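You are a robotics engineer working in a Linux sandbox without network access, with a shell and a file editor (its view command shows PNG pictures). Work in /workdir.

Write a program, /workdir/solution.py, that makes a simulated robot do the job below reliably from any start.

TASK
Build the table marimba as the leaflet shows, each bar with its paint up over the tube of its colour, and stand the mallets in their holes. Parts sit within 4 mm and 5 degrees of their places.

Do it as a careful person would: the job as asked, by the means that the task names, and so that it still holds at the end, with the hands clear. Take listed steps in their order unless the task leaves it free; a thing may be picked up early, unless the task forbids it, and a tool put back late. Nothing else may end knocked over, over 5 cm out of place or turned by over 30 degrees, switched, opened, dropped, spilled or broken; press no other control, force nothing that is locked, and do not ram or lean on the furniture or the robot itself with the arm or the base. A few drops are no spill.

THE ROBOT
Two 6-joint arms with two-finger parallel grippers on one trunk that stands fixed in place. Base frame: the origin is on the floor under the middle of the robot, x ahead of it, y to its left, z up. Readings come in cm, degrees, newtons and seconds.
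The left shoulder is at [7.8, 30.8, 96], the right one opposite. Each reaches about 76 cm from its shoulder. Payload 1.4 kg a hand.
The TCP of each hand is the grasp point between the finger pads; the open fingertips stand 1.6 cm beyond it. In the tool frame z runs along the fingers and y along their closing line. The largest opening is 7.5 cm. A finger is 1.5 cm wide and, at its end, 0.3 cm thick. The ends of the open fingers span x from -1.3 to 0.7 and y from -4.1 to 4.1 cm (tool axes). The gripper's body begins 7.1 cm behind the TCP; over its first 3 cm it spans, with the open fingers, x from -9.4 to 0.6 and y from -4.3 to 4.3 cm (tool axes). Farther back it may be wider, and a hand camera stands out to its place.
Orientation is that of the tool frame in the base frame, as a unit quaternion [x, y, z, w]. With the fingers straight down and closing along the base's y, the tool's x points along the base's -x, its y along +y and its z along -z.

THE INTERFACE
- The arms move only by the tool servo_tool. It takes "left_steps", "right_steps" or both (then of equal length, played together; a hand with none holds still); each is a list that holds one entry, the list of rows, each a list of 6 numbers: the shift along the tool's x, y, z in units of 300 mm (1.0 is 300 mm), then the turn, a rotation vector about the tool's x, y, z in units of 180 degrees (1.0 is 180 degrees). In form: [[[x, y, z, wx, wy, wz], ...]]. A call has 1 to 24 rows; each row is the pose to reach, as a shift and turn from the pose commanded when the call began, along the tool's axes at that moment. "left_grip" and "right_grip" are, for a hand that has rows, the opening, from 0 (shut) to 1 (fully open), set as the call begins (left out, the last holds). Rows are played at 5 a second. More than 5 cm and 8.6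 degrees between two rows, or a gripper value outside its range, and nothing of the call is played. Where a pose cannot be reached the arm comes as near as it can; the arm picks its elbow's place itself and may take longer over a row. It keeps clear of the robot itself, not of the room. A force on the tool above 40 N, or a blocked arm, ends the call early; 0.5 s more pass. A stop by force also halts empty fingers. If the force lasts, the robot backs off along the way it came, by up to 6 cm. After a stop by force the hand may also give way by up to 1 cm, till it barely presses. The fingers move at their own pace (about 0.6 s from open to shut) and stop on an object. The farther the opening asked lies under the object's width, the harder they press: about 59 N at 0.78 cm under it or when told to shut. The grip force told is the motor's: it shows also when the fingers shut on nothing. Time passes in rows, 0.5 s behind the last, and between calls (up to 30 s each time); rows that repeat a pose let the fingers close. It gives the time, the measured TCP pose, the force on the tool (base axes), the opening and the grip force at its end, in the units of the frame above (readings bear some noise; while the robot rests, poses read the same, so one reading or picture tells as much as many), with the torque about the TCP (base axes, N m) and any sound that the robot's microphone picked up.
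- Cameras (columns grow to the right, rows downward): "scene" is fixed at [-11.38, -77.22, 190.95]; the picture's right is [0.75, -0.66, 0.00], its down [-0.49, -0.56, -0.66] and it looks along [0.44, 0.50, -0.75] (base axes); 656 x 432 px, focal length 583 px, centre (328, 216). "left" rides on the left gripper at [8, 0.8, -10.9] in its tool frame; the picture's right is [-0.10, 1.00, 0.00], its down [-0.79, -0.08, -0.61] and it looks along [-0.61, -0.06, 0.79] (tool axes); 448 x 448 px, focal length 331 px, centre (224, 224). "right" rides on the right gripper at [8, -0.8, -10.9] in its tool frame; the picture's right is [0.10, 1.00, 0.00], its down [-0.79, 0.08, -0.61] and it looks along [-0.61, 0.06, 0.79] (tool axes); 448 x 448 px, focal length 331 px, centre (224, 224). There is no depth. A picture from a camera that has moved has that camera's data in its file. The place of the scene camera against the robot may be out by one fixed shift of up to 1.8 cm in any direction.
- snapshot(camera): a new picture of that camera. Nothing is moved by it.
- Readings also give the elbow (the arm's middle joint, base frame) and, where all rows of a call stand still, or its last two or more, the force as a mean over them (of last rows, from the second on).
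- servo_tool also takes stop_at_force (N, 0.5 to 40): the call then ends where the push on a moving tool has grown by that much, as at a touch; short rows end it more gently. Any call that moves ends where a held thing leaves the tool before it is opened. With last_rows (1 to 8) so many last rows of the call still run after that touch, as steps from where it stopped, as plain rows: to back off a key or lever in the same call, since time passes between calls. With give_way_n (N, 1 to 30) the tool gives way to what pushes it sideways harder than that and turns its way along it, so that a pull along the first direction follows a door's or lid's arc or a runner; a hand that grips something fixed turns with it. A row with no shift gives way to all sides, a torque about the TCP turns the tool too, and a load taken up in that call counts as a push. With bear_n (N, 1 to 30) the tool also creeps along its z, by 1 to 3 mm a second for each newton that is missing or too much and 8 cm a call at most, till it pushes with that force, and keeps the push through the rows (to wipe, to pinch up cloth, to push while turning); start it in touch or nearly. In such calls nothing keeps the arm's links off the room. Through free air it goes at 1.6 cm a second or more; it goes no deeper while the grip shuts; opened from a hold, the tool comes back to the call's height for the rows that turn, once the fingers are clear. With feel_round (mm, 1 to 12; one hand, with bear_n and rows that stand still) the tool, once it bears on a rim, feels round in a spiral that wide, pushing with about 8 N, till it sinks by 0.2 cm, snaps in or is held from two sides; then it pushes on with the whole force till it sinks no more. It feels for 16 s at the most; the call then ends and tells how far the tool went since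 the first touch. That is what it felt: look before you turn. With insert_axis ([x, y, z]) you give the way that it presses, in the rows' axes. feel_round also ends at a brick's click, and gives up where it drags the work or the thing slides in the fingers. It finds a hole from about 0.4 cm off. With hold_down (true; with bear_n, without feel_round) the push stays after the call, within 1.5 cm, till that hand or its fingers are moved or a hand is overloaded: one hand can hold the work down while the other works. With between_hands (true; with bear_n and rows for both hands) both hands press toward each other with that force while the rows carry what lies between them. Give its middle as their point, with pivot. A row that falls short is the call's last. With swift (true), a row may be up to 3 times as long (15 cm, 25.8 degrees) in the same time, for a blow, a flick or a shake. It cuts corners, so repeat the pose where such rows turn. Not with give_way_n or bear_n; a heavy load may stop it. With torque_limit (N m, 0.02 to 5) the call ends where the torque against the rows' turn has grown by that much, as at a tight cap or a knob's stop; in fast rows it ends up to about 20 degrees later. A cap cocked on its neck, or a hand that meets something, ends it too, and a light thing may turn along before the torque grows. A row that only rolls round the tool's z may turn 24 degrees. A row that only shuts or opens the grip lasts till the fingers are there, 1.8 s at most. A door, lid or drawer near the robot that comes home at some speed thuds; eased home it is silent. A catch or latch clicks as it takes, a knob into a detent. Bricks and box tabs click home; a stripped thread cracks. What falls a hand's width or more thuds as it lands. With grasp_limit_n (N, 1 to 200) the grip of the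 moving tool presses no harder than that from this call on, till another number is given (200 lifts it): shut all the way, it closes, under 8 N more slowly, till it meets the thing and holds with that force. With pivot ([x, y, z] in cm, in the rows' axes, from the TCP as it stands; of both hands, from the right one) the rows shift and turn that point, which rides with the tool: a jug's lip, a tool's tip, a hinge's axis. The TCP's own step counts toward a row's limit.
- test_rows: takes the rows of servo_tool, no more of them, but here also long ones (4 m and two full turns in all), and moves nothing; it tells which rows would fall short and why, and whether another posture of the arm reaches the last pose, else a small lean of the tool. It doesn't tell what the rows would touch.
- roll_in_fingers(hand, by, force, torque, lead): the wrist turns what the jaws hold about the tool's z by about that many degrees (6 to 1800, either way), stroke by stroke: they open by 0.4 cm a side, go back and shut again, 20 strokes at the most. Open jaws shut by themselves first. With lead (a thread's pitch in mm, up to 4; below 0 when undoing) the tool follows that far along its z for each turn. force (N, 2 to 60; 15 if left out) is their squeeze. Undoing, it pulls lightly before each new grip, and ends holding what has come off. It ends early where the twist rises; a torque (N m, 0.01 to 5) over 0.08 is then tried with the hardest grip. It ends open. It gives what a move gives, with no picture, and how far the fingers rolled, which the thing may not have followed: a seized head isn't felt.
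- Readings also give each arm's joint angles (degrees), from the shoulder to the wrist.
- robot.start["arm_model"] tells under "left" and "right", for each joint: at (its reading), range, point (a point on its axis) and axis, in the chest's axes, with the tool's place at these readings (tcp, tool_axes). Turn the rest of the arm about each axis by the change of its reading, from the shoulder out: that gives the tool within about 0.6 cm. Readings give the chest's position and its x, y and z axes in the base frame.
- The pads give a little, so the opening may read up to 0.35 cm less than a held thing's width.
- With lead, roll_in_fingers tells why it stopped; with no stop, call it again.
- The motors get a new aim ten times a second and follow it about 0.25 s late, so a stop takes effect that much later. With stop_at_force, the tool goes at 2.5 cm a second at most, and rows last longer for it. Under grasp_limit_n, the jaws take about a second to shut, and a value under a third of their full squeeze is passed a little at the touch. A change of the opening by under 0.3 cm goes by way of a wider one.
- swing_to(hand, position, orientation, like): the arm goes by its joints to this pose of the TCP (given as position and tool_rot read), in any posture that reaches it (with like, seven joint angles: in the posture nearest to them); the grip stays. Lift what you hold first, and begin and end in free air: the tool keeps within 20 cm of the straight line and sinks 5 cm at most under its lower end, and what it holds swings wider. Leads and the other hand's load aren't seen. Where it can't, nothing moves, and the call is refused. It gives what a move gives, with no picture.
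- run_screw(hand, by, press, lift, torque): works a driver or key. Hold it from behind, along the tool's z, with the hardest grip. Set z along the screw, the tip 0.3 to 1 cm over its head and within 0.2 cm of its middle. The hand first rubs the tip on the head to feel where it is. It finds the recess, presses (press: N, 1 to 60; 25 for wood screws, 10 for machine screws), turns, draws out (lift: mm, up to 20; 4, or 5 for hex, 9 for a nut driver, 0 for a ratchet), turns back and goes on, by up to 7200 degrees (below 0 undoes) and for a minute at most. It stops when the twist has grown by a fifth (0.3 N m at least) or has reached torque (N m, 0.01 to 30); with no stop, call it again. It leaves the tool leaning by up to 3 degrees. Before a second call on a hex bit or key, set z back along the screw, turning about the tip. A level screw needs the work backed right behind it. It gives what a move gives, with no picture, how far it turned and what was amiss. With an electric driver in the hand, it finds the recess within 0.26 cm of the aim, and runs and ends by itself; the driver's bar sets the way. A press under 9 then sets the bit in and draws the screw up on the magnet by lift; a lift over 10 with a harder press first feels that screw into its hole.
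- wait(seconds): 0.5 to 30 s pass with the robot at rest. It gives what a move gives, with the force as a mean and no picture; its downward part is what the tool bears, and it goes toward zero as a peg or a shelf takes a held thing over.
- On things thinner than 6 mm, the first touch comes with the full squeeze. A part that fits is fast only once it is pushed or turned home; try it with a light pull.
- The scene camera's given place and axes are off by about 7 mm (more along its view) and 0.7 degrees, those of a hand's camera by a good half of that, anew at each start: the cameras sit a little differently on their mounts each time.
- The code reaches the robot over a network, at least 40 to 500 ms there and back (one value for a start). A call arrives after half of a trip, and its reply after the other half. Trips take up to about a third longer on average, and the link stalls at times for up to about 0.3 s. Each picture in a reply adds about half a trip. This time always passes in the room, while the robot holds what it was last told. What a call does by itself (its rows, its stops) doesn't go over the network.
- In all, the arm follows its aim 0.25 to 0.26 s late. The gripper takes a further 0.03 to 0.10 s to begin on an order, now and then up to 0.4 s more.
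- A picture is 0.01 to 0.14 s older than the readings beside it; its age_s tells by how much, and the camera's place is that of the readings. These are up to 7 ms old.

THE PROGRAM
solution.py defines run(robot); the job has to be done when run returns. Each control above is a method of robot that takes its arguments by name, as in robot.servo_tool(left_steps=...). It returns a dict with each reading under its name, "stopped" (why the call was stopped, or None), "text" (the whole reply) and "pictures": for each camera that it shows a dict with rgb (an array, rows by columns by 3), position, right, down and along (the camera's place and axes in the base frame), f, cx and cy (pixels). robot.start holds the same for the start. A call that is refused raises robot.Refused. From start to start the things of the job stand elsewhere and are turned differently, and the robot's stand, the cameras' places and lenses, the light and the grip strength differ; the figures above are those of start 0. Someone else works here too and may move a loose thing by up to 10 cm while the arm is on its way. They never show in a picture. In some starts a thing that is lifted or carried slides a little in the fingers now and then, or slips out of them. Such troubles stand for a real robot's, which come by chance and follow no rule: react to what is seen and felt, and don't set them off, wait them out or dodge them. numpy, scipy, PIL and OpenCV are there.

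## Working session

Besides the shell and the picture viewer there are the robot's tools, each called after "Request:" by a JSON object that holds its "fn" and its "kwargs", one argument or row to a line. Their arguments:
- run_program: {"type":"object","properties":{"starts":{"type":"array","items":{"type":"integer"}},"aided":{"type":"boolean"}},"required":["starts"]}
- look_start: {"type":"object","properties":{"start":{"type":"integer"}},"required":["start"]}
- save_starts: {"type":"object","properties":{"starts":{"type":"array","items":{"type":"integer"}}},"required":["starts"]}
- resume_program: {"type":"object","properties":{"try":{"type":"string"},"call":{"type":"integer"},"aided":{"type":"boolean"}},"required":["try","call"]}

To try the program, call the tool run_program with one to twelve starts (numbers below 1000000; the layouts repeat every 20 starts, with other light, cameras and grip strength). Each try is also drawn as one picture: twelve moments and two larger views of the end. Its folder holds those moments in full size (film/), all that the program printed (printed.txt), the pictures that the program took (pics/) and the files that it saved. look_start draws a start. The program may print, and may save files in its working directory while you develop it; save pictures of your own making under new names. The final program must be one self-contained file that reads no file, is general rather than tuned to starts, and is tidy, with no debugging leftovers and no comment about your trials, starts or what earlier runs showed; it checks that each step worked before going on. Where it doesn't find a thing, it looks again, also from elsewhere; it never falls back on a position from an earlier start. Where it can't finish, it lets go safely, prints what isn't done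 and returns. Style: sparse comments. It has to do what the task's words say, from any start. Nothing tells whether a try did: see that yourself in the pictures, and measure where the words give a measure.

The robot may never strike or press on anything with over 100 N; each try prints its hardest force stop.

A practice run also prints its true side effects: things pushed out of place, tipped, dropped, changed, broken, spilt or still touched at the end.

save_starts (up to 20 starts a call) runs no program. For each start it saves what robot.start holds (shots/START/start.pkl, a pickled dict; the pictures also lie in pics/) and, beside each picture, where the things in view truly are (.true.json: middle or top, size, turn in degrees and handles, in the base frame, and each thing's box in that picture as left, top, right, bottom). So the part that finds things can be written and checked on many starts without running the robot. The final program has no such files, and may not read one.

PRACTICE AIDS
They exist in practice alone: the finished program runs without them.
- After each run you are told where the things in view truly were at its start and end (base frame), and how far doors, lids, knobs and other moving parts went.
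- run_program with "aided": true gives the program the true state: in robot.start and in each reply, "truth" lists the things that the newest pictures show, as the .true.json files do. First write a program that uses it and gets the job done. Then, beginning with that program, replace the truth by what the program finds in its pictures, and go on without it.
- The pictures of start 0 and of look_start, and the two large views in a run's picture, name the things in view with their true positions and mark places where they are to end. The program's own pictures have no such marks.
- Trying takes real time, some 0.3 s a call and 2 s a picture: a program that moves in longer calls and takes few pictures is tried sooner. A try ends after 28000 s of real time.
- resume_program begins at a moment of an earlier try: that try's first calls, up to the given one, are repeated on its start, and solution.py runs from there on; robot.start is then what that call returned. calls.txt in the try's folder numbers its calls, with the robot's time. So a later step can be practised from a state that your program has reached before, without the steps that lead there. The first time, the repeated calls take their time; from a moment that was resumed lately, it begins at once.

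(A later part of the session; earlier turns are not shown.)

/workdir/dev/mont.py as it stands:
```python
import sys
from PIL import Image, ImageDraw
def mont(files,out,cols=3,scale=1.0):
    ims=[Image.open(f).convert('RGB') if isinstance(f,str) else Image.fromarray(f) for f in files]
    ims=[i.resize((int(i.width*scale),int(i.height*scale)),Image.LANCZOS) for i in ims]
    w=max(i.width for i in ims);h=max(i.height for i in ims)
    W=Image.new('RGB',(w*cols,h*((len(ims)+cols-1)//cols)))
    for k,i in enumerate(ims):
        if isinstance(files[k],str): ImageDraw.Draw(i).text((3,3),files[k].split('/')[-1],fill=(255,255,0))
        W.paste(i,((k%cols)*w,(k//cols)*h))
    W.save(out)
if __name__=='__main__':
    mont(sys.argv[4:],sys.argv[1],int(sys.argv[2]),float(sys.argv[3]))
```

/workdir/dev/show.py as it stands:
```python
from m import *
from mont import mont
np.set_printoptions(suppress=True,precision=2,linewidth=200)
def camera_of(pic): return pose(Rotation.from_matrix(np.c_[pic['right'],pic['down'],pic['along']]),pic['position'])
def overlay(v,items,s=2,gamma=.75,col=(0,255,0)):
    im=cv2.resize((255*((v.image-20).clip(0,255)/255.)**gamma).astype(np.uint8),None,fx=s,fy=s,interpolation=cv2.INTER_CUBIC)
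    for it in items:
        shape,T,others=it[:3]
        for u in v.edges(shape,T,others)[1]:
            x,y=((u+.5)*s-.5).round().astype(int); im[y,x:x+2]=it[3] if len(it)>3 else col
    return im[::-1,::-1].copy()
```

```bash
cd /workdir/dev; cat lg.sh pv.py; grep -n "FIT_IN white" -A14 ../runs/021_start6/log.txt | cut -c1-230 | head -40; ls ../runs/021_start6 ../runs/021_start6/film
```

```text
#!/bin/bash
# lg.sh PREFIX [pattern]
for d in /workdir/runs/$1*; do echo == $(basename $d); grep -E "${2:-FIT_IN|SET_DOWN|DRAG|SEARCH|DRAW|TROUBLE|>>|Error|WIGG}" $d/log.txt | sed 's/np.float64//g; s/array//g; s/  */ /g' | cut -c1-${3:-150}; done
"""pv.py RUN n n n [-r]: overlays of logged pictures (-r: digest again with the current code)"""
import sys,pickle,time,glob
exec(open('/workdir/dev/m.py').read()); exec(open('/workdir/dev/hooks.py').read()); DEV['offline']=True
from mont import mont
from show import overlay
class R: pass
_r=R(); _r.start=pickle.load(open('/workdir/shots/0/start.pkl','rb'))
import builtins
def say(*a): print(*a)
def load(run,n,when='after'):
    d=pickle.load(open(f'/workdir/runs/{run}/st/{n}.pkl','rb')); w=Builder(_r); set_state(w,d[when]); pic=dict(d['pic']); pic['rgb']=cv2.imdecode(pic['rgb'],1)
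    a=w.arms[d['arm']=='right']; return w,a,View(pic),d
def picture(run,n,redo=False,s=2):
    w,a,v,d=load(run,n,'before' if redo else 'after')
    if redo:
        t0=time.time(); seen=w.digest(a,v,[w.things[i] for i in d['wanted']]); print(n,f'{time.time()-t0:.1f}s',fits_text(w,v,seen))
    else: seen=[(w.things+w.rail_ends)[i] for i in d['seen']]; a.fingers_seen=99; w.find_fingers(a,v)
    eye=inv(a.camera.world())
    im=overlay(v,[(t.shape,eye@t.world(),w.blinds(a,v,t),(0,255,0) if t in seen else (255,0,255)) for t in w.known()],s)
    cv2.putText(im,f'{run} {n}',(5,20),0,.6,(255,255,0),1); return im
if __name__=='__main__':
    redo='-r' in sys.argv; s=1 if '-s' in sys.argv else 2; ims=[]
    for x in sys.argv[1:]:
        if '_start' in x: run=x
        elif x[0]!='-': ims.append(picture(run,int(x),redo,s))
    mont(ims,'/workdir/tmp/a.png',4 if s==1 else 2,1)
177:[122 t=226] FIT_IN white tube at [ 38.22 -32.69  74.22] right score 1.13 tilt 32 hold [-0.41  0.24  4.04] goal [ 62.15 -16.7   81.12] yaw 44
178-[123 t=232] mv right n=16 to [ 37.84 -32.64  83.43] err [-0.08 -0.12 -0.09] dq [-0.04  0.29 -0.27  0.46 -0.35  0.05] last [ 0.    2.38  1.66 -4.03 -0.   -0.  ] F [-0.2 -0.2  0.4] w 5.6 
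179-[124 t=232] PIC 52 right at [ 37.72 -32.82  83.47] corr [-0.07 -0.01 -0.07 -0.27 -0.33  0.2 ] 0.2s fing 156 e0.92 c0.0/0.0/0 s0 | +frame 129 e0.97 c0.2/0.7/8 s2 | +white tube 107 e0.89 c0.6/0.6/23 s2 | +teal tube 104 e0.91 c0.
180-[125 t=235] mv right n=4 to [ 37.8  -32.59  80.43] err [-0.19  0.14 -0.08] dq [ 0.27  0.09 -0.22  0.84 -0.17 -0.29] last [ 0.11  1.31  0.42 -1.69 -0.05 -0.02] F [-0.6 -0.4  0.6] w 5.6 
181-[126 t=235] PIC 53 right at [ 37.6  -32.44  80.39] corr [-0.04  0.03  0.   -0.11 -0.09  0.02] 0.1s fing 156 e0.89 c0.0/0.0/0 s0 | +frame 68 e0.90 c1.0/1.0/2 s0 | +white tube 109 e0.89 c0.6/0.4/24 s1 | +teal tube 57 e0.83 c0.6/
182-[127 t=237] mv right n=3 to [ 37.79 -32.6   79.16] err [-0.08 -0.09 -0.13] dq [-0.15  0.36 -0.3   0.48  0.07  0.44] last [-0.1   0.85  0.29 -1.31  0.06  0.06] F [-0.3  1.2  1. ] w 5.6 
183-[128 t=237] PIC 54 right at [ 37.66 -32.79  79.06] corr [-0.01 -0.04  0.01  0.05 -0.04  0.03] 0.2s fing 156 e0.93 c0.0/0.0/0 s0 | +frame 55 e0.82 c0.8/0.8/2 s0 | +white tube 108 e0.87 c0.5/0.3/24 s0 | +teal tube 44 e0.87 c0.5/
184-[129 t=240] mv right n=3 to [ 37.8  -32.59  78.26] err [-0.23  0.09 -0.06] dq [ 0.1  -0.16  0.26  0.22  0.05 -0.06] last [ 0.08  0.56  0.21 -0.92  0.01 -0.15] F [-0.6 -0.3  0.9] w 5.6 
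185-[131 t=244] mv right n=4 to [ 37.57 -32.5   80.08] err [0.4  0.16 0.44] dq [ 0.31 -0.64 -0.12 -0.31 -0.05 -0.42] last [ 0.   -0.89 -0.3   1.19  0.    0.  ] F [ 0.1 -1.1 -0.6] w 3.78 
186-[132 t=244] PIC 55 right at [ 37.9  -32.37  80.57] corr [ 0.03 -0.03 -0.03  0.02 -0.04  0.05] 0.1s +frame 104 e0.90 c0.1/0.3/7 s0 | +white tube 89 e0.96 c0.5/0.4/23 s0 | +teal tube 90 e0.90 c0.5/0.3/19 s0 | +teal bar 63 e0.98 
187-[133 t=249]    >> heard: thud
188-[133 t=249]    >> stopped in row 15 (right hand): the held thing left the tool; the commanded pose is now the measured one
189-[133 t=249] mv right n=16 to [ 61.41 -16.85  89.33] err [-1.36 -2.05  4.32] dq [-1.65 -4.58 -1.77  7.02 -0.31  0.08] last [-0.   -0.18  3.47 -3.29  0.    0.  ] F [4.  0.7 0.5] w 0.0 SHORT
190-[133 t=249] TROUBLE an arm was stopped on its way ['fit_in:1428', 'carry:1403', 'travel:1074', '_fo:1777', 'follow:982']
191-[133 t=249] RECOVER 
../runs/021_start6:
calls.txt
ck
film
film.png
log.txt
moves.pkl
pics
printed.txt
solution.py
st

../runs/021_start6/film:
00_0s.png
01_25s.png
02_63s.png
03_86s.png
04_111s.png
05_144s.png
06_201s.png
07_251s.png
08_313s.png
09_392s.png
10_545s.png
11_624s.png
```

View /workdir/runs/021_start6/film.png

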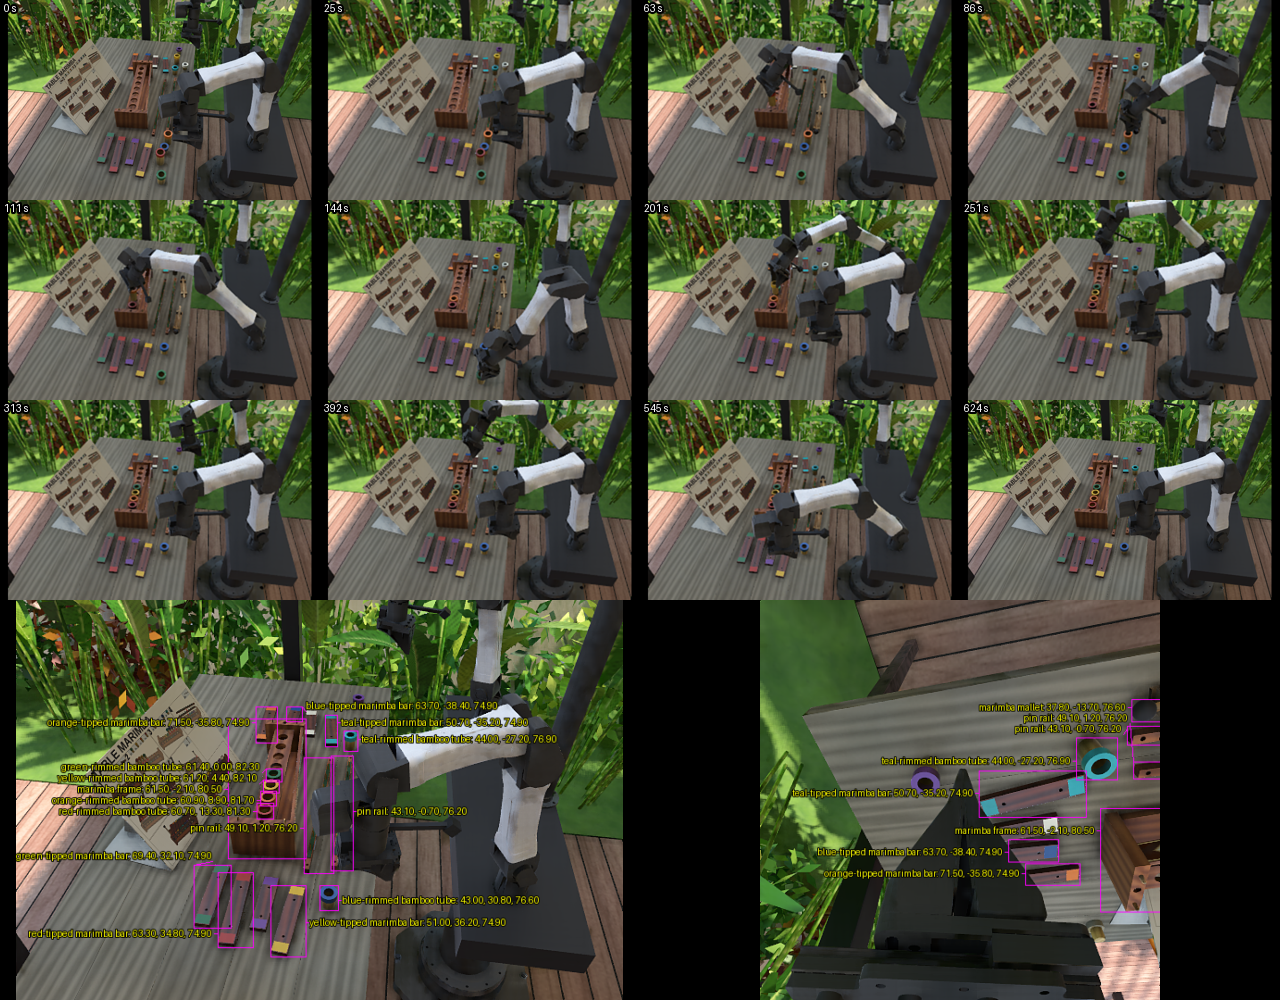

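```bash
cd /workdir/dev; sed -n '191,215p' ../runs/021_start6/log.txt | cut -c1-260; python pv.py 021_start6 56 57 58 59
```

```text
[133 t=249] RECOVER 
[135 t=253] mv right n=3 to [ 60.05 -18.94  96.65] err [-0.15  0.02  0.88] dq [ 0.05 -2.05  2.08 -1.22  0.07  0.19] last [ 0.    1.03 -3.95  2.92 -0.    0.  ] F [-1.9 -0.2 -0.3] w 0.99 
[135 t=253] SEARCH white tube
[136 t=255] mv right n=4 to [ 53.09 -20.71  94.44] err [ 0.22 -0.32  0.55] dq [-0.39  0.13 -1.4   0.87 -0.23 -0.44] last [-0.1  -1.41  3.08  0.29  0.05 -0.07] F [1.4 0.6 0.9] w 0.0 
[137 t=255] PIC 56 right at [ 53.21 -21.12  95.05] corr [ 0.04 -0.03 -0.04  0.12 -0.02  0.01] 1.0s +frame 630 e0.94 c0.8/0.8/24 s0 | +white bar 48 e0.76 c1.0/1.0/4 s1 | +blue bar 116 e0.92 c1.0/1.0/9 s0 | +green tube 33 e0.96 c0.3/0.4/10 s0 | +orange bar 139 e
[138 t=259] mv right n=6 to [ 50.93 -28.43 100.06] err [-0.08 -0.24  0.33] dq [-0.22 -0.75  0.51 -0.29 -0.25 -0.05] last [-1.02 -0.32 -0.71  1.54  1.33  3.99] F [1.  0.3 0.1] w 0.0 
[139 t=259] PIC 57 right at [ 50.67 -28.8  100.52] corr [ 0.07  0.05 -0.1  -0.02  0.19  0.06] 1.1s +frame 809 e0.90 c0.7/0.8/48 s1 | -white bar 12 e0.55 c0.5/0.5/1 s1 | +blue bar 74 e0.89 c1.0/1.0/7 s0 | +orange bar 140 e0.88 c0.8/1.0/10 s0 | +rail 212 e0.97 c
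[140 t=265] mv right n=11 to [ 47.53 -15.14 100.02] err [0.01 0.15 0.2 ] dq [-0.04 -0.19 -0.13 -0.04  0.51 -0.3 ] last [ 0.98 -0.11  0.23 -0.12 -1.21 -3.66] F [2.  1.9 0.2] w 0.0 
[141 t=265] PIC 58 right at [ 47.43 -14.91 100.3 ] corr [ 0.07  0.11 -0.05  0.03 -0.24 -0.13] 0.9s +frame 620 e0.94 c0.9/0.9/26 s1 | +green tube 38 e0.97 c0.1/0.3/12 s1 | +teal bar 132 e0.67 c1.0/1.0/14 s0 | +white bar 121 e0.80 c0.9/1.0/16 s1 | +blue bar 115 
[142 t=269] mv right n=6 to [ 51.14 -15.4   96.98] err [-0.09 -0.19 -0.12] dq [-0.15 -0.29  0.81 -0.2  -0.15 -0.1 ] last [-0.33  1.82 -2.35  0.8   1.1   3.21] F [-1.6 -0.4 -1.3] w 0.0 
[143 t=269] PIC 59 right at [ 50.98 -15.7   96.98] corr [-0.03 -0.06 -0.08  0.18 -0.05  0.05] 1.0s +frame 741 e0.95 c0.9/0.9/32 s1 | +rail 193 e0.82 c1.0/0.0/6 s0 | +green tube 58 e0.95 c0.3/0.3/19 s0 | +white bar 78 e0.74 c0.7/1.0/6 s0 | +yellow tube 68 e0.94
[144 t=273] mv right n=6 to [ 37.06 -11.34  94.94] err [-0.18  0.03  0.32] dq [ 0.1  -0.24 -0.32  0.65  0.13 -0.13] last [ 1.17 -1.46  3.12  0.08  0.28 -0.36] F [1.3 0.8 0.7] w 0.0 
[145 t=273] PIC 60 right at [ 36.9  -11.36  95.28] corr [-0.03 -0.02  0.01  0.29 -0.28  0.06] 1.2s +frame 308 e0.90 c0.7/0.8/17 s2 | +mallet 116 e0.95 c0.8/0.7/34 s0 | +rest 199 e0.66 c1.0/1.0/8 s0 | +teal tube 76 e0.90 c0.8/0.8/19 s1 | +rail 539 e0.77 c0.9/0.
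[146 t=278] mv right n=10 to [ 35.05 -37.32  96.98] err [ 0.02 -0.16  0.11] dq [-0.15 -0.48  0.24 -0.39 -0.22  0.11] last [-2.6  -0.83  1.   -0.1  -0.07  0.95] F [ 1.7 -0.8  1.4] w 0.0 
[147 t=278] PIC 61 right at [ 35.05 -37.57  97.28] corr [-0.04 -0.02 -0.14 -0.32 -0.27  0.09] 0.7s +frame 182 e0.89 c0.3/0.9/10 s3 | +teal tube 77 e0.91 c0.8/0.9/23 s1 | +purple tube 68 e0.93 c0.7/0.9/22 s0 | +mallet 39 e1.00 c0.9/1.0/18 s0 | +teal bar 82 e0.7
[148 t=282] mv right n=7 to [ 51.06 -36.33  93.89] err [-0.43  0.31 -0.27] dq [ 0.25 -0.59  1.76 -0.22  0.15 -0.19] last [ 0.56  2.98 -4.22  0.15  0.05 -0.21] F [-2.7  0.  -1.4] w 0.0 
[149 t=282] PIC 62 right at [ 50.57 -36.06  93.7 ] corr [ 0.02 -0.04 -0.05 -0.07 -0.04 -0.  ] 1.0s +frame 214 e0.90 c0.8/0.8/5 s0 | +teal bar 206 e0.74 c1.0/1.0/16 s0 | -teal tube 12 e0.92 c0.5/0.5/1 s0 | +white bar 150 e0.83 c0.3/1.0/16 s0 | +blue bar 134 e0.
[150 t=287] mv right n=9 to [ 30.02 -41.97  99.94] err [ 0.02 -0.04  0.1 ] dq [ 0.03 -0.51  0.26 -0.39 -0.11  0.09] last [-1.12 -2.68  3.16 -0.1  -0.03  0.45] F [ 1.  -0.3  1.1] w 0.0 
[151 t=291] mv left n=14 to [51.08 12.62 97.02] err [ 0.62 -0.1  -0.76] dq [ 0.11  1.4  -0.75 -0.92  0.17  0.21] last [-1.6   1.43 -1.91 -0.05  0.08  0.61] F [-2.7  1.1 -1.7] w 0.0 
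[152 t=291] PIC 63 left at [51.59 12.56 96.24] corr [ 0.07  0.03  0.01 -0.21  0.02  0.01] 1.2s +frame 763 e0.92 c0.8/0.8/26 s1 | +orange tube 78 e0.93 c0.4/0.5/17 s0 | +red tube 95 e0.92 c0.3/0.4/22 s0 | +yellow tube 82 e0.96 c0.4/0.5/20 s0 | +rail 101 e0.77 c
[153 t=296] mv left n=6 to [37.1   8.61 95.01] err [-0.15  0.07 -0.29] dq [ 0.09  0.74 -0.31  0.65 -0.25  0.17] last [-1.2  -1.45  2.92  0.36 -0.31  0.38] F [ 1.8 -0.4  0.8] w 0.0 
[154 t=296] PIC 64 left at [37.09  8.69 94.65] corr [-0.16  0.07  0.08 -0.48 -0.01 -0.21] 0.9s +frame 303 e0.93 c0.8/0.9/13 s3 | +mallet 122 e0.96 c0.8/0.9/34 s0 | +rest 212 e0.63 c0.9/0.9/8 s1 | +rail 564 e0.78 c1.0/0.9/28 s2 | +rail 474 e0.88 c0.9/0.9/25 s0 
[155 t=301] mv left n=10 to [34.98 34.58 97.07] err [0.1  0.03 0.07] dq [-0.3  -0.08 -0.14 -0.12  0.66  0.22] last [ 2.58 -1.13  1.37 -0.11  0.04 -0.98] F [0.9 0.3 0.3] w 0.0 
[156 t=301] PIC 65 left at [35.15 34.45 97.3 ] corr [-0.05 -0.14 -0.19  0.47 -0.44 -0.17] 1.1s +frame 203 e0.89 c0.8/1.0/10 s6 | +blue tube 72 e1.00 c0.7/0.6/20 s0 | +mallet 50 e0.89 c1.0/1.0/22 s0 | +yellow bar 103 e0.81 c1.0/1.0/12 s0 | +rest 95 e0.56 c1.0/1
[157 t=305] mv left n=7 to [51.03 33.74 93.87] err [ 0.06  0.09 -0.52] dq [ 0.11  0.59  0.16 -0.34  0.01  0.03] last [-0.36  2.97 -4.14  0.09 -0.02  0.1 ] F [-3.2  0.6 -0.6] w 0.0 
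```

View /workdir/tmp/a.png

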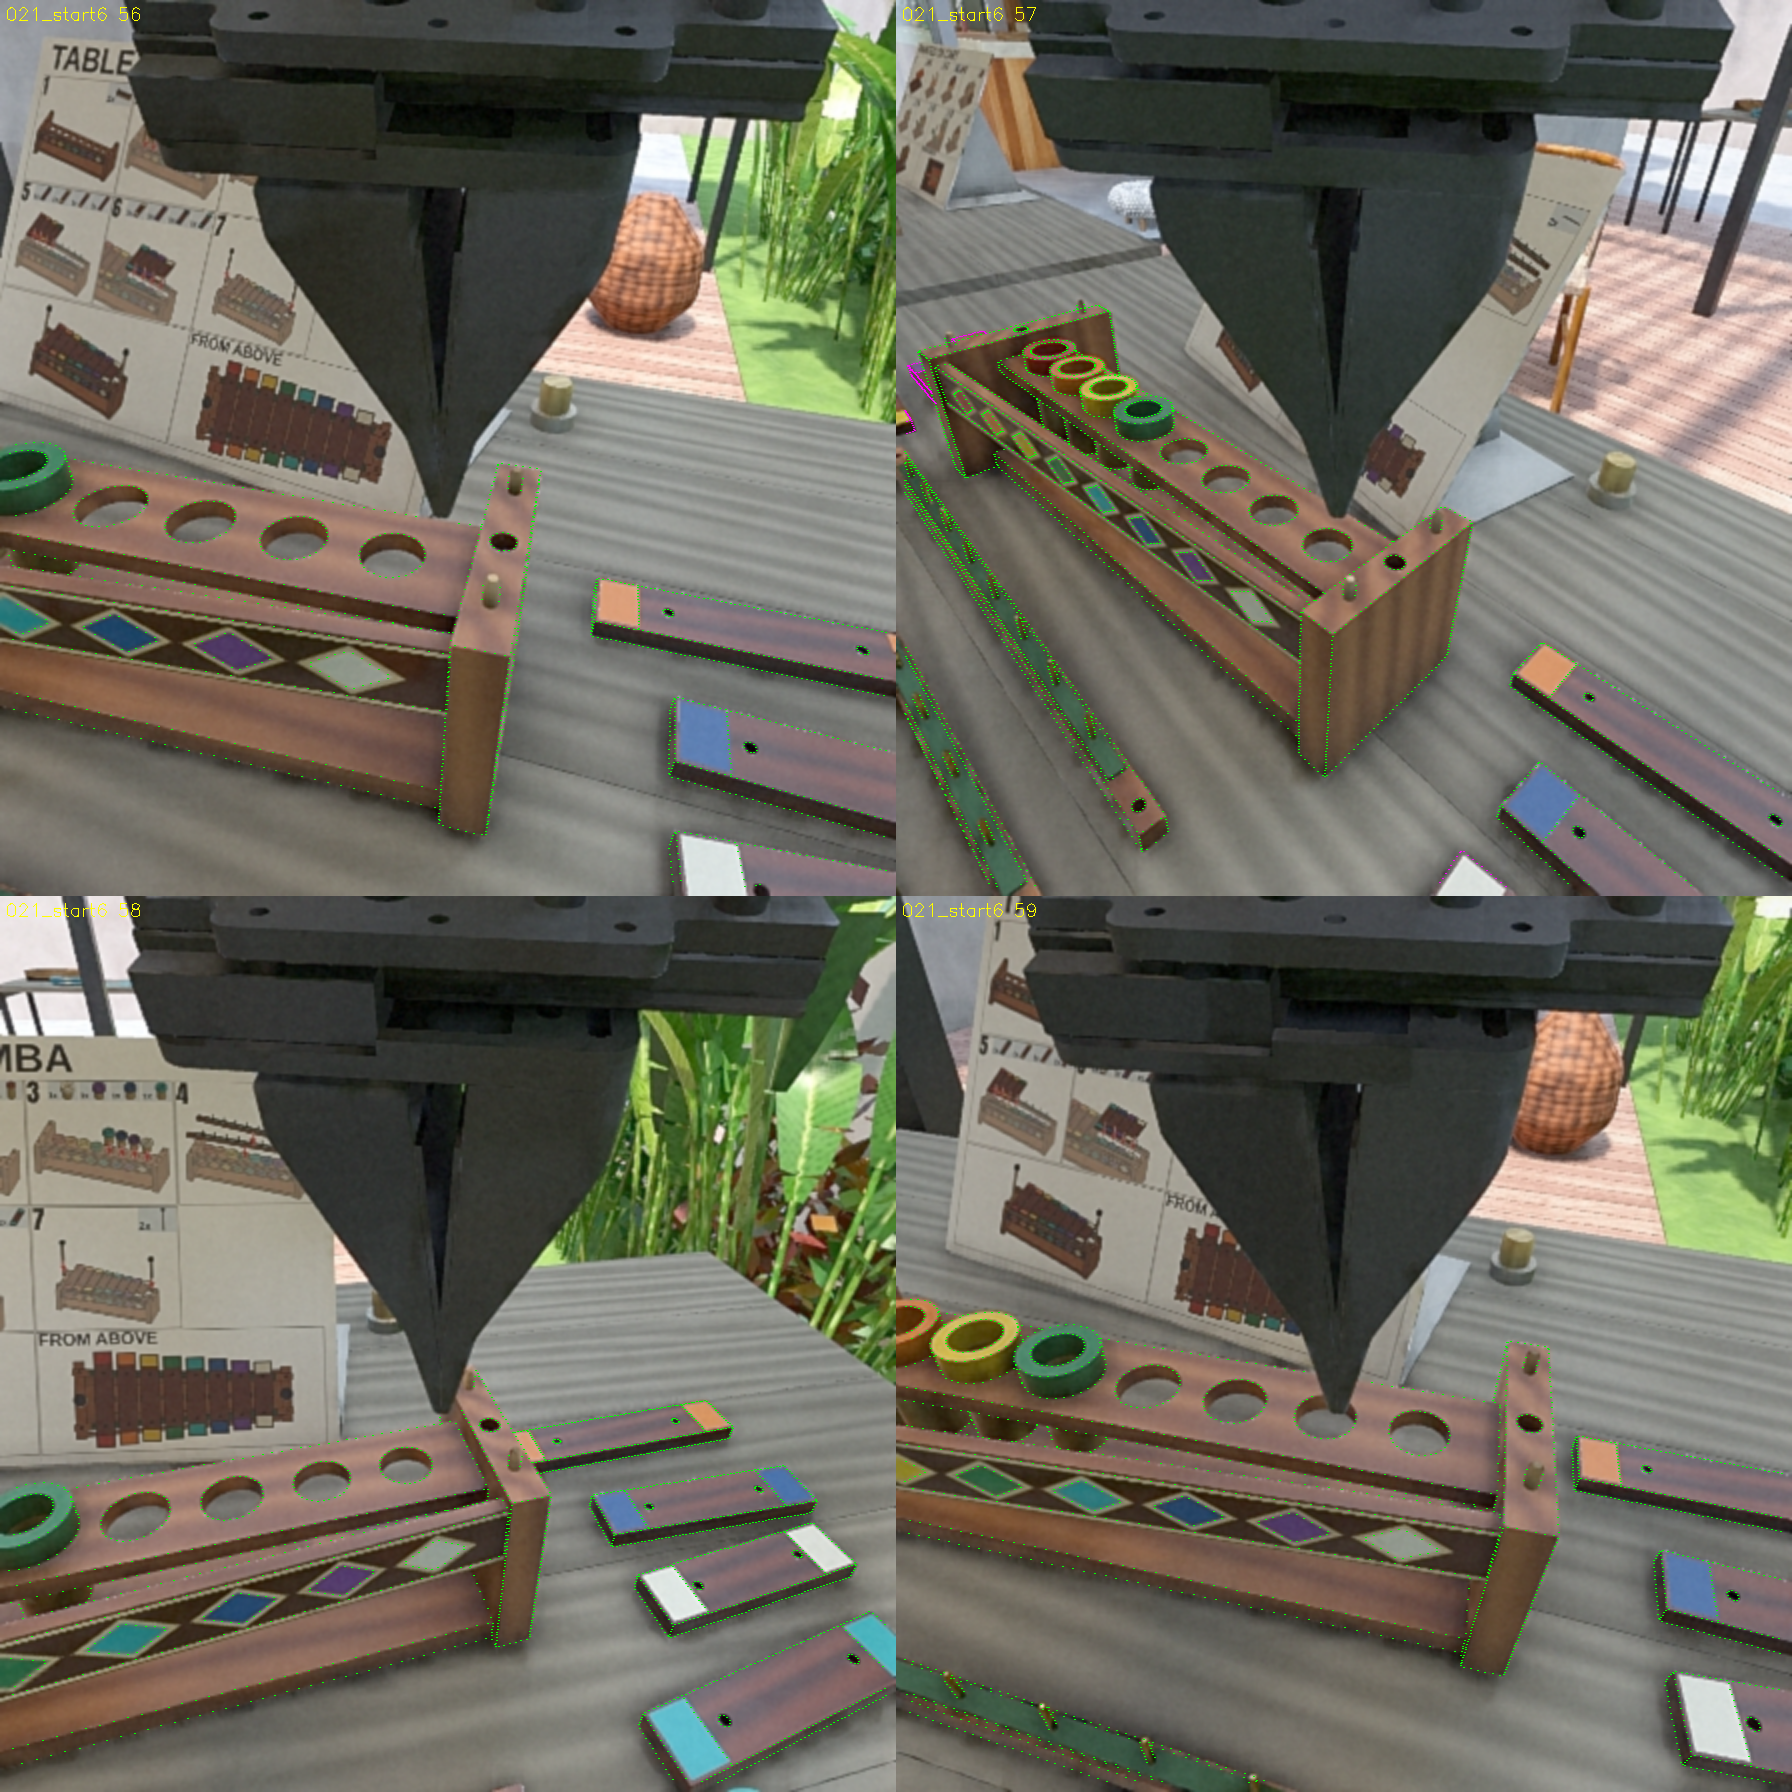

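```bash
cd /workdir/runs; grep -l "held thing left" */log.txt; for d in 020_start13 020_start14 020_start9 020_start0 021_start2; do echo == $d; grep -B3 -A2 "held thing left" $d/log.txt | cut -c1-200 | grep -v "heard"; grep -A60 "held thing left" $d/log.txt | grep -E "FIT_IN|SET_DOWN" | head -1 | cut -c1-200; done
```

```text
020_start13/log.txt
020_start14/log.txt
021_start2/log.txt
021_start6/log.txt
== 020_start13
[115 t=166] mv left n=3 to [40.33 46.82 81.79] err [0.22 0.26 0.49] dq [ 0.   -0.55 -0.21 -0.09  0.49  0.04] last [-0.   -1.35 -0.33  1.68  0.    0.  ] F [-0.1 -0.3 -0.4] w 3.72 
[116 t=166] PIC 49 left at [40.53 47.09 82.26] corr [ 0.02  0.05 -0.    0.1  -0.   -0.04] 0.1s +green tube 101 e0.87 c-0.3/-0.9/23 s0 | +yellow bar 79 e0.97 c-0.0/-0.1/6 s0 | +purple bar 41 e0.94 c-0.
[117 t=170]    >> stopped in row 15 (left hand): the held thing left the tool; the commanded pose is now the measured one
[117 t=170] mv left n=23 to [62.46  0.14 91.01] err [-2.34 27.7   3.44] dq [ 25.27 -27.65  39.52 -12.     1.05   0.44] last [-0.22  0.09  2.68 -2.77 -0.01 -0.  ] F [1.  0.6 0.1] w 0.0 SHORT
[117 t=170] TROUBLE an arm was stopped on its way ['fit_in:1332', 'carry:1309', 'travel:1008', '_fo:1629', 'follow:920']
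== 020_start14
[412 t=749] mv left n=4 to [60.73 35.93 75.87] err [0.13 0.12 0.09] dq [ 0.07  0.02 -0.13 -0.23  0.16 -0.16] last [ 0.03  0.21  0.07 -0.21 -0.01 -0.02] F [ 0.4 -0.3 -0.3] w 5.23 
[414 t=753] mv left n=3 to [60.77 36.07 77.78] err [-0.03  0.01 -0.04] dq [ 0.01  0.1  -0.13  0.14  0.   -0.16] last [ 0.   -0.61 -0.25  0.86  0.    0.  ] F [ 1.3 -0.2 -1.7] w 3.48 
[415 t=753] PIC 179 left at [60.69 36.08 77.6 ] corr [ 0.09  0.06  0.07  0.    0.06 -0.03] 0.1s +red bar 148 e0.78 c0.9/1.0/16 s0 | +green bar 109 e0.98 c0.4/0.3/8 s1
[416 t=757]    >> stopped in row 10 (left hand): the held thing left the tool; the commanded pose is now the measured one
[416 t=757] mv left n=18 to [63.56 14.47 92.67] err [-1.69 16.69  2.49] dq [ 12.25   4.28 -16.35  25.22  21.5   35.66] last [ 0.   -0.51  4.19 -3.68  0.    0.  ] F [-1.   1.3 -1. ] w 0.0 SHORT
[416 t=757] TROUBLE an arm was stopped on its way ['fit_in:1332', 'carry:1309', 'travel:1008', '_fo:1629', 'follow:920']
[420 t=764] FIT_IN red bar at [61.36 37.1  74.09] left score 0.93 tilt 40 hold [-1.25  0.    1.78] goal [64.64 14.34 87.12] yaw -5
== 020_start9
== 020_start0
== 021_start2
[104 t=153] mv right n=4 to [ 41.99 -38.62  82.14] err [ 0.24 -0.07  0.55] dq [-0.   -0.8   0.08 -0.35 -0.09 -0.15] last [ 0.   -1.08 -0.22  1.3   0.    0.  ] F [ 0.1 -0.5 -1.3] w 3.7 
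[105 t=153] PIC 44 right at [ 42.19 -38.67  82.61] corr [ 0.1   0.    0.04 -0.05  0.07 -0.07] 0.1s +yellow tube 105 e0.94 c-0.3/-1.0/20 s0 | -purple tube 14 e0.94 c-0.1/-0.1/1 s1 | +teal bar 146 e0.92
[106 t=157]    >> stopped in row 12 (right hand): the held thing left the tool; the commanded pose is now the measured one
[106 t=157] mv right n=22 to [60.92  6.43 91.5 ] err [ -4.88 -33.19   4.49] dq [-28.8  -44.07  63.2  -20.57  -6.37  -5.66] last [ 0.22 -0.23  3.37 -3.12  0.05  0.04] F [ 1.2 -0.2 -0.1] w 0.0 SHORT
[106 t=157] TROUBLE an arm was stopped on its way ['fit_in:1428', 'carry:1403', 'travel:1074', '_fo:1777', 'follow:982']
[124 t=189] SET_DOWN yellow tube at [ 44.78 -38.02  75.94] yaw -165 right score 0.55 tilt 36 hold [-0.52 -0.09  6.29] goal [40.   -4.   74.33] yaw -70
```

```bash
cd /workdir/dev; for s in 1 10 2; do echo == $s; grep -B12 -A3 "TROUBLE the mallet is not between" ../runs/021_start$s/log.txt | grep -vE "PIC" | cut -c1-210; done
```

```text
== 1
[736 t=1174] RESULT mallet [ 0.02  0.02  0.01 -0.01  0.15  0.  ]
[736 t=1174] CHECKPOINT 736 advance
[736 t=1174] FIT_IN mallet at [38.74  9.36 76.67] left score 0.55 tilt 64 hold [-1.02 -0.18 -2.5 ] goal [61.15 17.23 90.94] yaw -25
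[737 t=1181] mv right n=14 to [ 29.98 -42.03  99.97] err [-0.08  0.08  0.33] dq [ 0.18 -0.73 -0.    0.13 -0.17 -0.04] last [-0.93 -0.53 -0.82  3.48 -0.33  0.17] F [-0.3  0.7  0. ] w 2.25 
[738 t=1185] mv left n=15 to [38.84  6.88 82.7 ] err [-0.05 -0.01 -0.2 ] dq [-0.05  0.07  0.41 -0.61  0.03  0.23] last [-1.58  0.97  0.53 -1.43 -0.98  4.28] F [-0.6 -0.6  0.3] w 3.0 
[740 t=1187] mv left n=3 to [38.91  7.16 79.91] err [ 0.1   0.1  -0.12] dq [ 0.11  0.16 -0.06 -0.09  0.21  0.15] last [ 0.11  1.12  0.15 -1.07 -0.04 -0.26] F [ 0.  -0.3  1. ] w 3.0 
[742 t=1189] mv left n=3 to [38.92  7.17 78.6 ] err [-0.2  -0.11 -0.16] dq [-0.19  0.19  0.22 -0.28 -0.14 -0.18] last [-0.05  0.54  0.06 -0.53 -0.06 -0.07] F [ 0.5 -0.5  1.4] w 3.0 
[744 t=1191] mv left n=3 to [38.92  7.17 77.69] err [-0.11 -0.01  0.  ] dq [-0.06 -0.07  0.13  0.12 -0.02  0.15] last [ 0.07  0.37 -0.05 -0.32  0.04  0.04] F [-1.7  0.   0.4] w 3.0 
[746 t=1194] mv left n=3 to [38.98  7.11 79.72] err [ 0.25 -0.06  0.41] dq [ 0.03 -0.54 -0.19  0.06  0.02 -0.04] last [-0.   -0.85 -0.19  1.04 -0.    0.  ] F [-0.1  0.1  0. ] w 0.0 
[746 t=1194] TROUBLE the mallet is not between the fingers ['fit_in:1427', 'take:1341', 'inspect:1301', '<genexpr>:1301', 'inspect_hand:1305']
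[746 t=1194] RECOVER 
[748 t=1198] mv left n=3 to [39.21  7.06 83.16] err [ 0.12 -0.01  0.18] dq [ 0.   -0.31 -0.   -0.08  0.08  0.28] last [ 0.   -1.12 -0.54  1.66  0.    0.  ] F [ 0.  -0.6 -1.3] w 0.99 
[748 t=1198] SEARCH mallet
== 10
[701 t=1136] CHECKPOINT 701 advance
[701 t=1136] FIT_IN mallet at [41.82  4.01 75.31] right score 0.92 tilt 64 hold [-1.02 -0.18 -2.5 ] goal [ 59.7  -10.79  90.76] yaw 14
[702 t=1141] mv left n=17 to [ 30.24  41.66 100.28] err [0.19 0.04 0.33] dq [-0.15 -0.42 -0.42 -0.15  0.13  0.11] last [ 2.66 -2.17  1.96 -0.17 -0.13  0.48] F [1.7 0.2 0.2] w 2.26 
[703 t=1147] mv right n=21 to [40.57  6.18 81.29] err [-0.03  0.08 -0.08] dq [ 0.07  0.23 -0.19  0.    0.11  0.16] last [ 0.    1.22  1.02 -2.23  0.    0.  ] F [0.2 0.4 0.4] w 3.0 
[705 t=1149] mv right n=3 to [40.59  6.15 78.44] err [-0.19 -0.05 -0.32] dq [0.02 0.42 0.03 0.07 0.2  0.11] last [ 0.04  0.78  0.19 -1.02 -0.15 -0.23] F [0.2 1.6 0.4] w 3.0 
[707 t=1151] mv right n=3 to [40.57  6.17 77.09] err [-0.02  0.03 -0.17] dq [-0.01  0.33 -0.14 -0.09  0.19  0.04] last [ 0.01  0.39 -0.02 -0.44 -0.11 -0.06] F [0.  0.1 0.9] w 3.0 
[709 t=1153] mv right n=3 to [40.56  6.17 76.17] err [0.2  0.25 0.53] dq [ 0.05 -0.45 -0.29  0.01  0.21 -0.03] last [ 0.01  0.32 -0.07 -0.24 -0.06 -0.03] F [-1.4 -0.5  0.7] w 3.0 
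[711 t=1156] mv right n=3 to [40.92  6.59 79.06] err [-0.07 -0.01  0.29] dq [ 0.   -0.44  0.23  0.18  0.15  0.06] last [-0.   -0.62 -0.23  0.85  0.    0.  ] F [-0.7 -0.5 -0.5] w 0.0 
[711 t=1156] TROUBLE the mallet is not between the fingers ['fit_in:1427', 'take:1341', 'inspect:1301', '<genexpr>:1301', 'inspect_hand:1305']
[711 t=1156] RECOVER 
[713 t=1159] mv right n=4 to [40.91  6.62 82.42] err [-0.12 -0.05 -0.13] dq [0.   0.14 0.08 0.13 0.11 0.12] last [-0.   -0.52 -0.46  0.98  0.    0.  ] F [-0.6 -0.6 -0.9] w 1.0 
[713 t=1159] SEARCH mallet
== 2
[728 t=1104] RESULT mallet [ 0.04  0.17 -0.05 -1.33  0.35  0.  ]
[728 t=1104] CHECKPOINT 728 advance
[728 t=1104] SET_DOWN mallet at [37.85 11.46 76.63] yaw 96 right score 0.66 tilt 94 hold [-1.13  0.2  -3.08] goal [44.    4.   75.19] yaw 136
[729 t=1113] mv right n=22 to [38.    8.44 82.77] err [ 0.27 -0.29 -0.05] dq [-0.38 -0.36  0.84 -0.65 -0.22 -0.04] last [-0.02  1.27  0.71 -1.99  0.    0.02] F [-0.5  0.3  0.7] w 3.04 
[731 t=1115] mv right n=3 to [37.94  8.37 79.99] err [-0.15  0.17  0.  ] dq [ 0.15 -0.25  0.43 -0.46  0.28 -0.08] last [ 0.15  0.71  0.35 -0.92  0.04 -0.14] F [0.5 0.5 0.7] w 3.04 
[733 t=1116] mv right n=3 to [37.91  8.4  78.68] err [-0.17  0.14 -0.01] dq [ 0.25 -0.39  0.8  -0.74 -0.03 -0.1 ] last [ 0.08  0.44  0.08 -0.42 -0.09 -0.03] F [-0.3  0.6  0.2] w 3.04 
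[735 t=1118] mv right n=3 to [37.92  8.39 77.77] err [0.15 0.37 0.29] dq [ 0.16 -0.15 -0.34 -0.35 -0.18  0.01] last [-0.06  0.39 -0.08 -0.22 -0.03  0.04] F [-1.1  0.1  0.3] w 3.04 
[737 t=1122] mv right n=4 to [38.25  8.92 80.78] err [0.1  0.06 0.31] dq [-0.01 -0.14 -0.41  0.32 -0.12  0.11] last [ 0.   -0.26 -0.44  0.7   0.    0.  ] F [-0.1 -0.3 -0.6] w 0.0 
[737 t=1122] TROUBLE the mallet is not between the fingers ['set_down:1418', 'take:1341', 'inspect:1301', '<genexpr>:1301', 'inspect_hand:1305']
[737 t=1122] RECOVER 
[739 t=1125] mv right n=4 to [38.33  9.06 84.24] err [ 0.15 -0.02  0.19] dq [-0.16  0.17 -0.75  0.57  0.04  0.16] last [ 0.   -0.22 -0.99  1.2   0.    0.  ] F [1.1 0.8 0.2] w 0.99 
[739 t=1125] SEARCH mallet
```

```bash
cd /workdir/dev; grep -n -E "FIT_IN mallet|RESULT mal|DOWN mal|WIGGLE mal|DEEP|hover" ../runs/021_start7/log.txt | tail -32 | cut -c1-170; grep -B8 -A3 "TROUBLE the rail" ../runs/021_start7/log.txt | cut -c1-330
```

```text
863:[676 t=1034]   hover 0.45 [0.07 0.03 2.73 0.07 0.05 2.7 ]
873:[683 t=1044]   hover 1.0 [ 0.02 -0.    2.65  0.02 -0.03  2.68]
876:[685 t=1046]   hover 0.65 [ 0.03 -0.02  2.74  0.03 -0.03  2.74]
882:[689 t=1052]   DEEP [0.05 0.16 0.66 0.05 0.15 0.67] [array([-1.7,  0.1, -0.9])]
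887:[692 t=1055] FIT_IN mallet at [ 40.68 -13.54  76.44] right score 0.92 tilt 64 hold [-1.02 -0.18 -2.5 ] goal [ 61.78 -19.92  90.72] yaw 3
901:[707 t=1081]   hover 1.0 [-0.03 -0.19  5.14]
904:[709 t=1083]   hover 0.65 [-0.02 -0.04  4.67]
908:[712 t=1087]   DOWN mallet 0 [ 0.28  0.03 -0.07] [array([-0.7, -1.5,  2.5])]
911:[714 t=1092]   WIGGLE mallet 0 [-0.14 -0.06 -0.54] [array([0.8, 0.4, 0.5])]
913:[715 t=1094]   DEEP [-0.09 -0.   -0.25] [array([-1. , -1. ,  1.4])]
916:[718 t=1098] RESULT mallet [ 0.01 -0.02 -0.38  0.17  0.16 -0.  ]
918:[718 t=1098] FIT_IN mallet at [ 61.87 -19.81  90.33] right score 0.78 tilt 64 hold [-0.44 -0.08 -2.78] goal [ 61.86 -19.79  90.71] yaw 3
932:[732 t=1115]   hover 1.0 [0.13 0.05 5.  ]
935:[734 t=1117]   hover 0.65 [0.01 0.02 4.51]
939:[737 t=1120]   DOWN mallet 0 [-0.04 -0.05 -0.43] [array([ 0.6,  0.8, -0.8])]
942:[739 t=1125]   WIGGLE mallet 0 [-0.12 -0.05 -0.75] [array([ 1.9,  0.4, -1.2])]
944:[740 t=1128]   DEEP [-0.13 -0.1  -0.22] [array([-0.1, -1.2,  1. ])]
947:[743 t=1131] RESULT mallet [-0.03  0.16 -0.   -1.14 -0.3  -0.  ]
949:[743 t=1131] FIT_IN mallet at [39.18  8.93 76.47] left score 0.65 tilt 64 hold [-1.02 -0.18 -2.5 ] goal [66.82 19.9  90.75] yaw -17
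964:[759 t=1159]   hover 1.0 [0.12 0.18 5.04]
967:[761 t=1161]   hover 0.65 [ 0.01 -0.15  4.53]
971:[764 t=1165]   DOWN mallet 0 [-0.05 -0.02 -0.35] [array([ 0.2,  0.8, -0.3])]
974:[766 t=1169]   WIGGLE mallet 0 [ 0.   -0.04 -0.68] [array([ 3.3, -0.8, -0.5])]
976:[767 t=1172]   DEEP [ 0.05 -0.04  0.  ] [array([ 1. , -0.1,  0.7])]
979:[770 t=1175] RESULT mallet [ 0.02  0.01 -0.04  0.13 -0.05 -0.  ]
988:[776 t=1190] FIT_IN mallet at [ 61.91 -19.74  90.93] right score 0.99 tilt 64 hold [-0.97 -0.35 -2.5 ] goal [ 62.03 -19.81  90.73] yaw -7
1003:[791 t=1213]   hover 1.0 [-0.    0.02  4.82]
1006:[793 t=1215]   hover 0.65 [ 0.21 -0.14  4.67]
1009:[795 t=1217]   hover 0.45 [ 0.08 -0.05  4.47]
1013:[798 t=1220]   DOWN mallet 0 [-0.15 -0.08 -0.54] [array([ 3.4,  0.9, -0.5])]
1015:[799 t=1223]   DEEP [-0.12  0.05 -0.11] [array([0.5, 1.1, 1.9])]
1018:[802 t=1227] RESULT mallet [ 0.02 -0.02 -0.07  0.18  0.03  0.  ]
[222 t=328] PIC 91 right at [ 45.72 -15.73  82.78] corr [-0.04 -0.06 -0.05 -0.05 -0.28 -0.14] 0.2s +frame 366 e0.96 c0.7/1.0/23 s1 | +rail 217 e0.89 c1.0/1.0/11 s1 | +rail 210 e0.96 c0.7/1.0/13 s0 | +teal bar 91 e0.88 c1.0/1.0/6 s0 | +white tube 33 e0.84 c-0.7/-0.8/11 s1 | -blue tube 15 e0.66 c-0.3/-1.0/5 s0 | +white bar 59 e0.7
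[223 t=331] mv left n=3 to [45.59 15.11 79.83] err [-0.15  0.14 -0.26] dq [ 0.11  0.18 -0.06  0.6  -0.15 -0.05] last [ 0.09  1.69  0.12 -1.96  0.06 -0.05] F [ 0.1 -0.3 -0.2] w 2.16 
[223 t=331] mv right n=3 to [ 45.97 -15.63  79.96] err [-0.24 -0.15 -0.28] dq [-0.1   0.16  0.24  0.18  0.16  0.04] last [-0.07  1.63  0.28 -2.03  0.13 -0.06] F [-0.5  0.2  0.4] w 2.19 
[224 t=331] PIC 92 left at [45.46 15.22 79.57] corr [-0.04 -0.03  0.    0.01  0.06 -0.03] 0.2s +frame 312 e0.86 c0.6/-0.1/18 s0 | +mallet 52 e0.73 c0.9/1.0/18 s0 | +rest 58 e0.56 c0.5/0.5/1 s13 | +rail 142 e0.78 c-0.1/-1.0/11 s1 | +rail 171 e0.92 c0.7/0.4/11 s1 | +yellow bar 63 e0.82 c1.0/1.0/4 s1 | +purple bar 111 e0.92 c0.3/-0
[225 t=331] PIC 93 right at [ 45.82 -15.88  79.75] corr [-0.05 -0.05  0.01 -0.06 -0.08 -0.07] 0.2s +frame 303 e0.91 c0.6/0.9/21 s0 | +mallet 80 e0.88 c0.7/1.0/19 s2 | -rest 98 e0.48 c-0.1/-0.1/4 s13 | +rail 197 e0.91 c0.9/0.9/11 s1 | +rail 198 e0.93 c0.2/-0.0/13 s1 | +teal bar 82 e0.91 c1.0/1.0/6 s0 | +white tube 23 e0.63 c0.4/0
[226 t=333] mv left n=3 to [45.58 15.11 78.54] err [-0.29  0.06 -0.31] dq [-0.16  0.26  0.36 -0.13  0.07 -0.01] last [-0.04  0.78  0.07 -1.06  0.06 -0.02] F [ 0.6 -0.4 -0.6] w 2.16 
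[226 t=333] mv right n=3 to [ 45.95 -15.64  78.66] err [-0.31 -0.09 -0.46] dq [ 0.01  0.49  0.03  0.45  0.14 -0.02] last [ 0.06  0.7   0.06 -0.88 -0.   -0.06] F [ 0.3 -0.9  1.2] w 2.19 
[227 t=333] PIC 94 left at [45.24 15.1  78.18] corr [ 0.02  0.01 -0.   -0.01  0.01  0.02] 0.4s +frame 252 e0.80 c0.6/-0.3/18 s1 | +mallet 59 e0.72 c0.6/1.0/20 s1 | -rest 86 e0.40 c0.8/0.8/2 s2 | -rail 87 e0.55 c-0.8/-0.5/6 s0 | +rail 166 e0.77 c-0.6/-1.0/11 s1 | +yellow bar 59 e0.74 c-0.5/-0.9/4 s0 | +purple bar 64 e0.56 c-0.2/-
[227 t=333] TROUBLE the rail is not in sight ['fit_in:1427', 'take:1331', 'watch:1295']
[227 t=333] RECOVER 
[229 t=337] mv left n=3 to [45.25 15.12 81.19] err [ 0.07 -0.22  0.47] dq [-0.22 -0.72 -0.12  0.37  0.06  0.1 ] last [ 0.   -1.87 -0.26  2.13 -0.   -0.  ] F [ 0.6 -0.2 -0.7] w 3.17 
[231 t=340] mv right n=3 to [ 45.73 -15.62  81.27] err [0.12 0.14 0.18] dq [ 0.07 -0.18  0.11 -0.53  0.07 -0.01] last [ 0.   -1.61 -0.43  2.04  0.    0.  ] F [-0.2 -0.2 -0.4] w 3.18 
```

```bash
cd /workdir/dev; grep -A75 "FIT_IN yellow tube" ../runs/021_start1/log.txt | grep -E "FIT_IN|hover|DOWN|WIGGLE" | cut -c1-170;  grep -A175 "FIT_IN yellow tube" ../runs/021_start1/log.txt | grep -E "hover|DOWN|WIGGLE|RESULT" | tail -n +12 | head -22| cut -c1-170
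```

```text
[91 t=144] FIT_IN yellow tube at [ 42.98 -39.51  74.06] right score 0.69 tilt 52 hold [-0.7   0.12  6.06] goal [62.22  3.93 78.7 ] yaw 55
[106 t=171]   hover 1.0 [-0.1   0.17  5.68]
[108 t=173]   hover 0.65 [-0.23 -0.02  4.8 ]
[110 t=175]   hover 0.45 [-0.21 -0.07  4.81]
[112 t=177]   hover 0.45 [-0.1  -0.2   4.81]
[115 t=180]   DOWN yellow tube 0 [-0.06 -0.04 -0.22] [array([3.2, 1.8, 0.4])]
[117 t=185]   WIGGLE yellow tube 0 [-0.13 -0.09 -0.13] [array([3.2, 1.6, 0.5])]
[119 t=187]   hover 1.0 [-0.03  0.07  6.06]
[121 t=189]   hover 0.65 [ 0.02 -0.07  6.04]
[124 t=194]   DOWN yellow tube 1 [ 0.01 -0.23 -0.02] [array([-1.6, -1.6,  1.4])]
[126 t=198]   WIGGLE yellow tube 1 [-0.05 -0.1  -0.19] [array([ 0.7,  0.2, -1.1])]
[128 t=201]   hover 1.0 [0.   0.06 6.07]
[130 t=203]   hover 0.65 [ 0.09 -0.06  6.07]
[133 t=207]   DOWN yellow tube 2 [ 0.4  -0.05 -0.01] [array([-2.2, -1.6,  0.5])]
[135 t=212]   WIGGLE yellow tube 2 [ 0.01  0.02 -0.37] [array([-1.3, -1. ,  0.1])]
[137 t=214]   hover 1.0 [-0.21 -0.02  5.9 ]
[139 t=216]   hover 0.65 [0.08 0.16 5.95]
[141 t=218]   hover 0.45 [ 0.11 -0.02  5.39]
[144 t=222]   DOWN yellow tube 3 [-0.05  0.   -0.21] [array([ 1.2,  1. , -0.4])]
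[146 t=227]   WIGGLE yellow tube 3 [-0.21 -0.05  0.  ] [array([-1.1, -0.7,  0.7])]
[130 t=203]   hover 0.65 [ 0.09 -0.06  6.07]
[133 t=207]   DOWN yellow tube 2 [ 0.4  -0.05 -0.01] [array([-2.2, -1.6,  0.5])]
[135 t=212]   WIGGLE yellow tube 2 [ 0.01  0.02 -0.37] [array([-1.3, -1. ,  0.1])]
[137 t=214]   hover 1.0 [-0.21 -0.02  5.9 ]
[139 t=216]   hover 0.65 [0.08 0.16 5.95]
[141 t=218]   hover 0.45 [ 0.11 -0.02  5.39]
[144 t=222]   DOWN yellow tube 3 [-0.05  0.   -0.21] [array([ 1.2,  1. , -0.4])]
[146 t=227]   WIGGLE yellow tube 3 [-0.21 -0.05  0.  ] [array([-1.1, -0.7,  0.7])]
[148 t=229]   hover 1.0 [-0.22  0.05  5.65]
[150 t=231]   hover 0.65 [ 0.   -0.13  5.54]
[153 t=235]   DOWN yellow tube 4 [ 0.23 -0.41 -0.02] [array([1. , 0.8, 3.8])]
[155 t=240]   WIGGLE yellow tube 4 [ 0.12 -0.39  0.01] [array([1.4, 0.4, 0.7])]
[157 t=242]   hover 1.0 [-0.07 -0.05  5.68]
[159 t=244]   hover 0.65 [0.13 0.19 5.75]
[161 t=246]   hover 0.45 [-0.19 -0.34  4.79]
[163 t=248]   hover 0.45 [-0.16 -0.2   5.04]
[166 t=252]   DOWN yellow tube 5 [ 0.02  0.17 -0.28] [array([ 1.7, -0.4, -0.8])]
[168 t=256]   WIGGLE yellow tube 5 [-0.    0.05 -0.45] [array([ 0.5, -0.4,  0.1])]
[172 t=262] RESULT yellow tube [ 0.01  0.01  0.01 -0.03  0.11 -0.  ]
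[186 t=286]   hover 1.0 [-0.16  0.17  3.06]
[188 t=288]   hover 0.65 [-0.16  0.15  3.  ]
[190 t=290]   hover 0.45 [ 0.02 -0.18  3.26]
```

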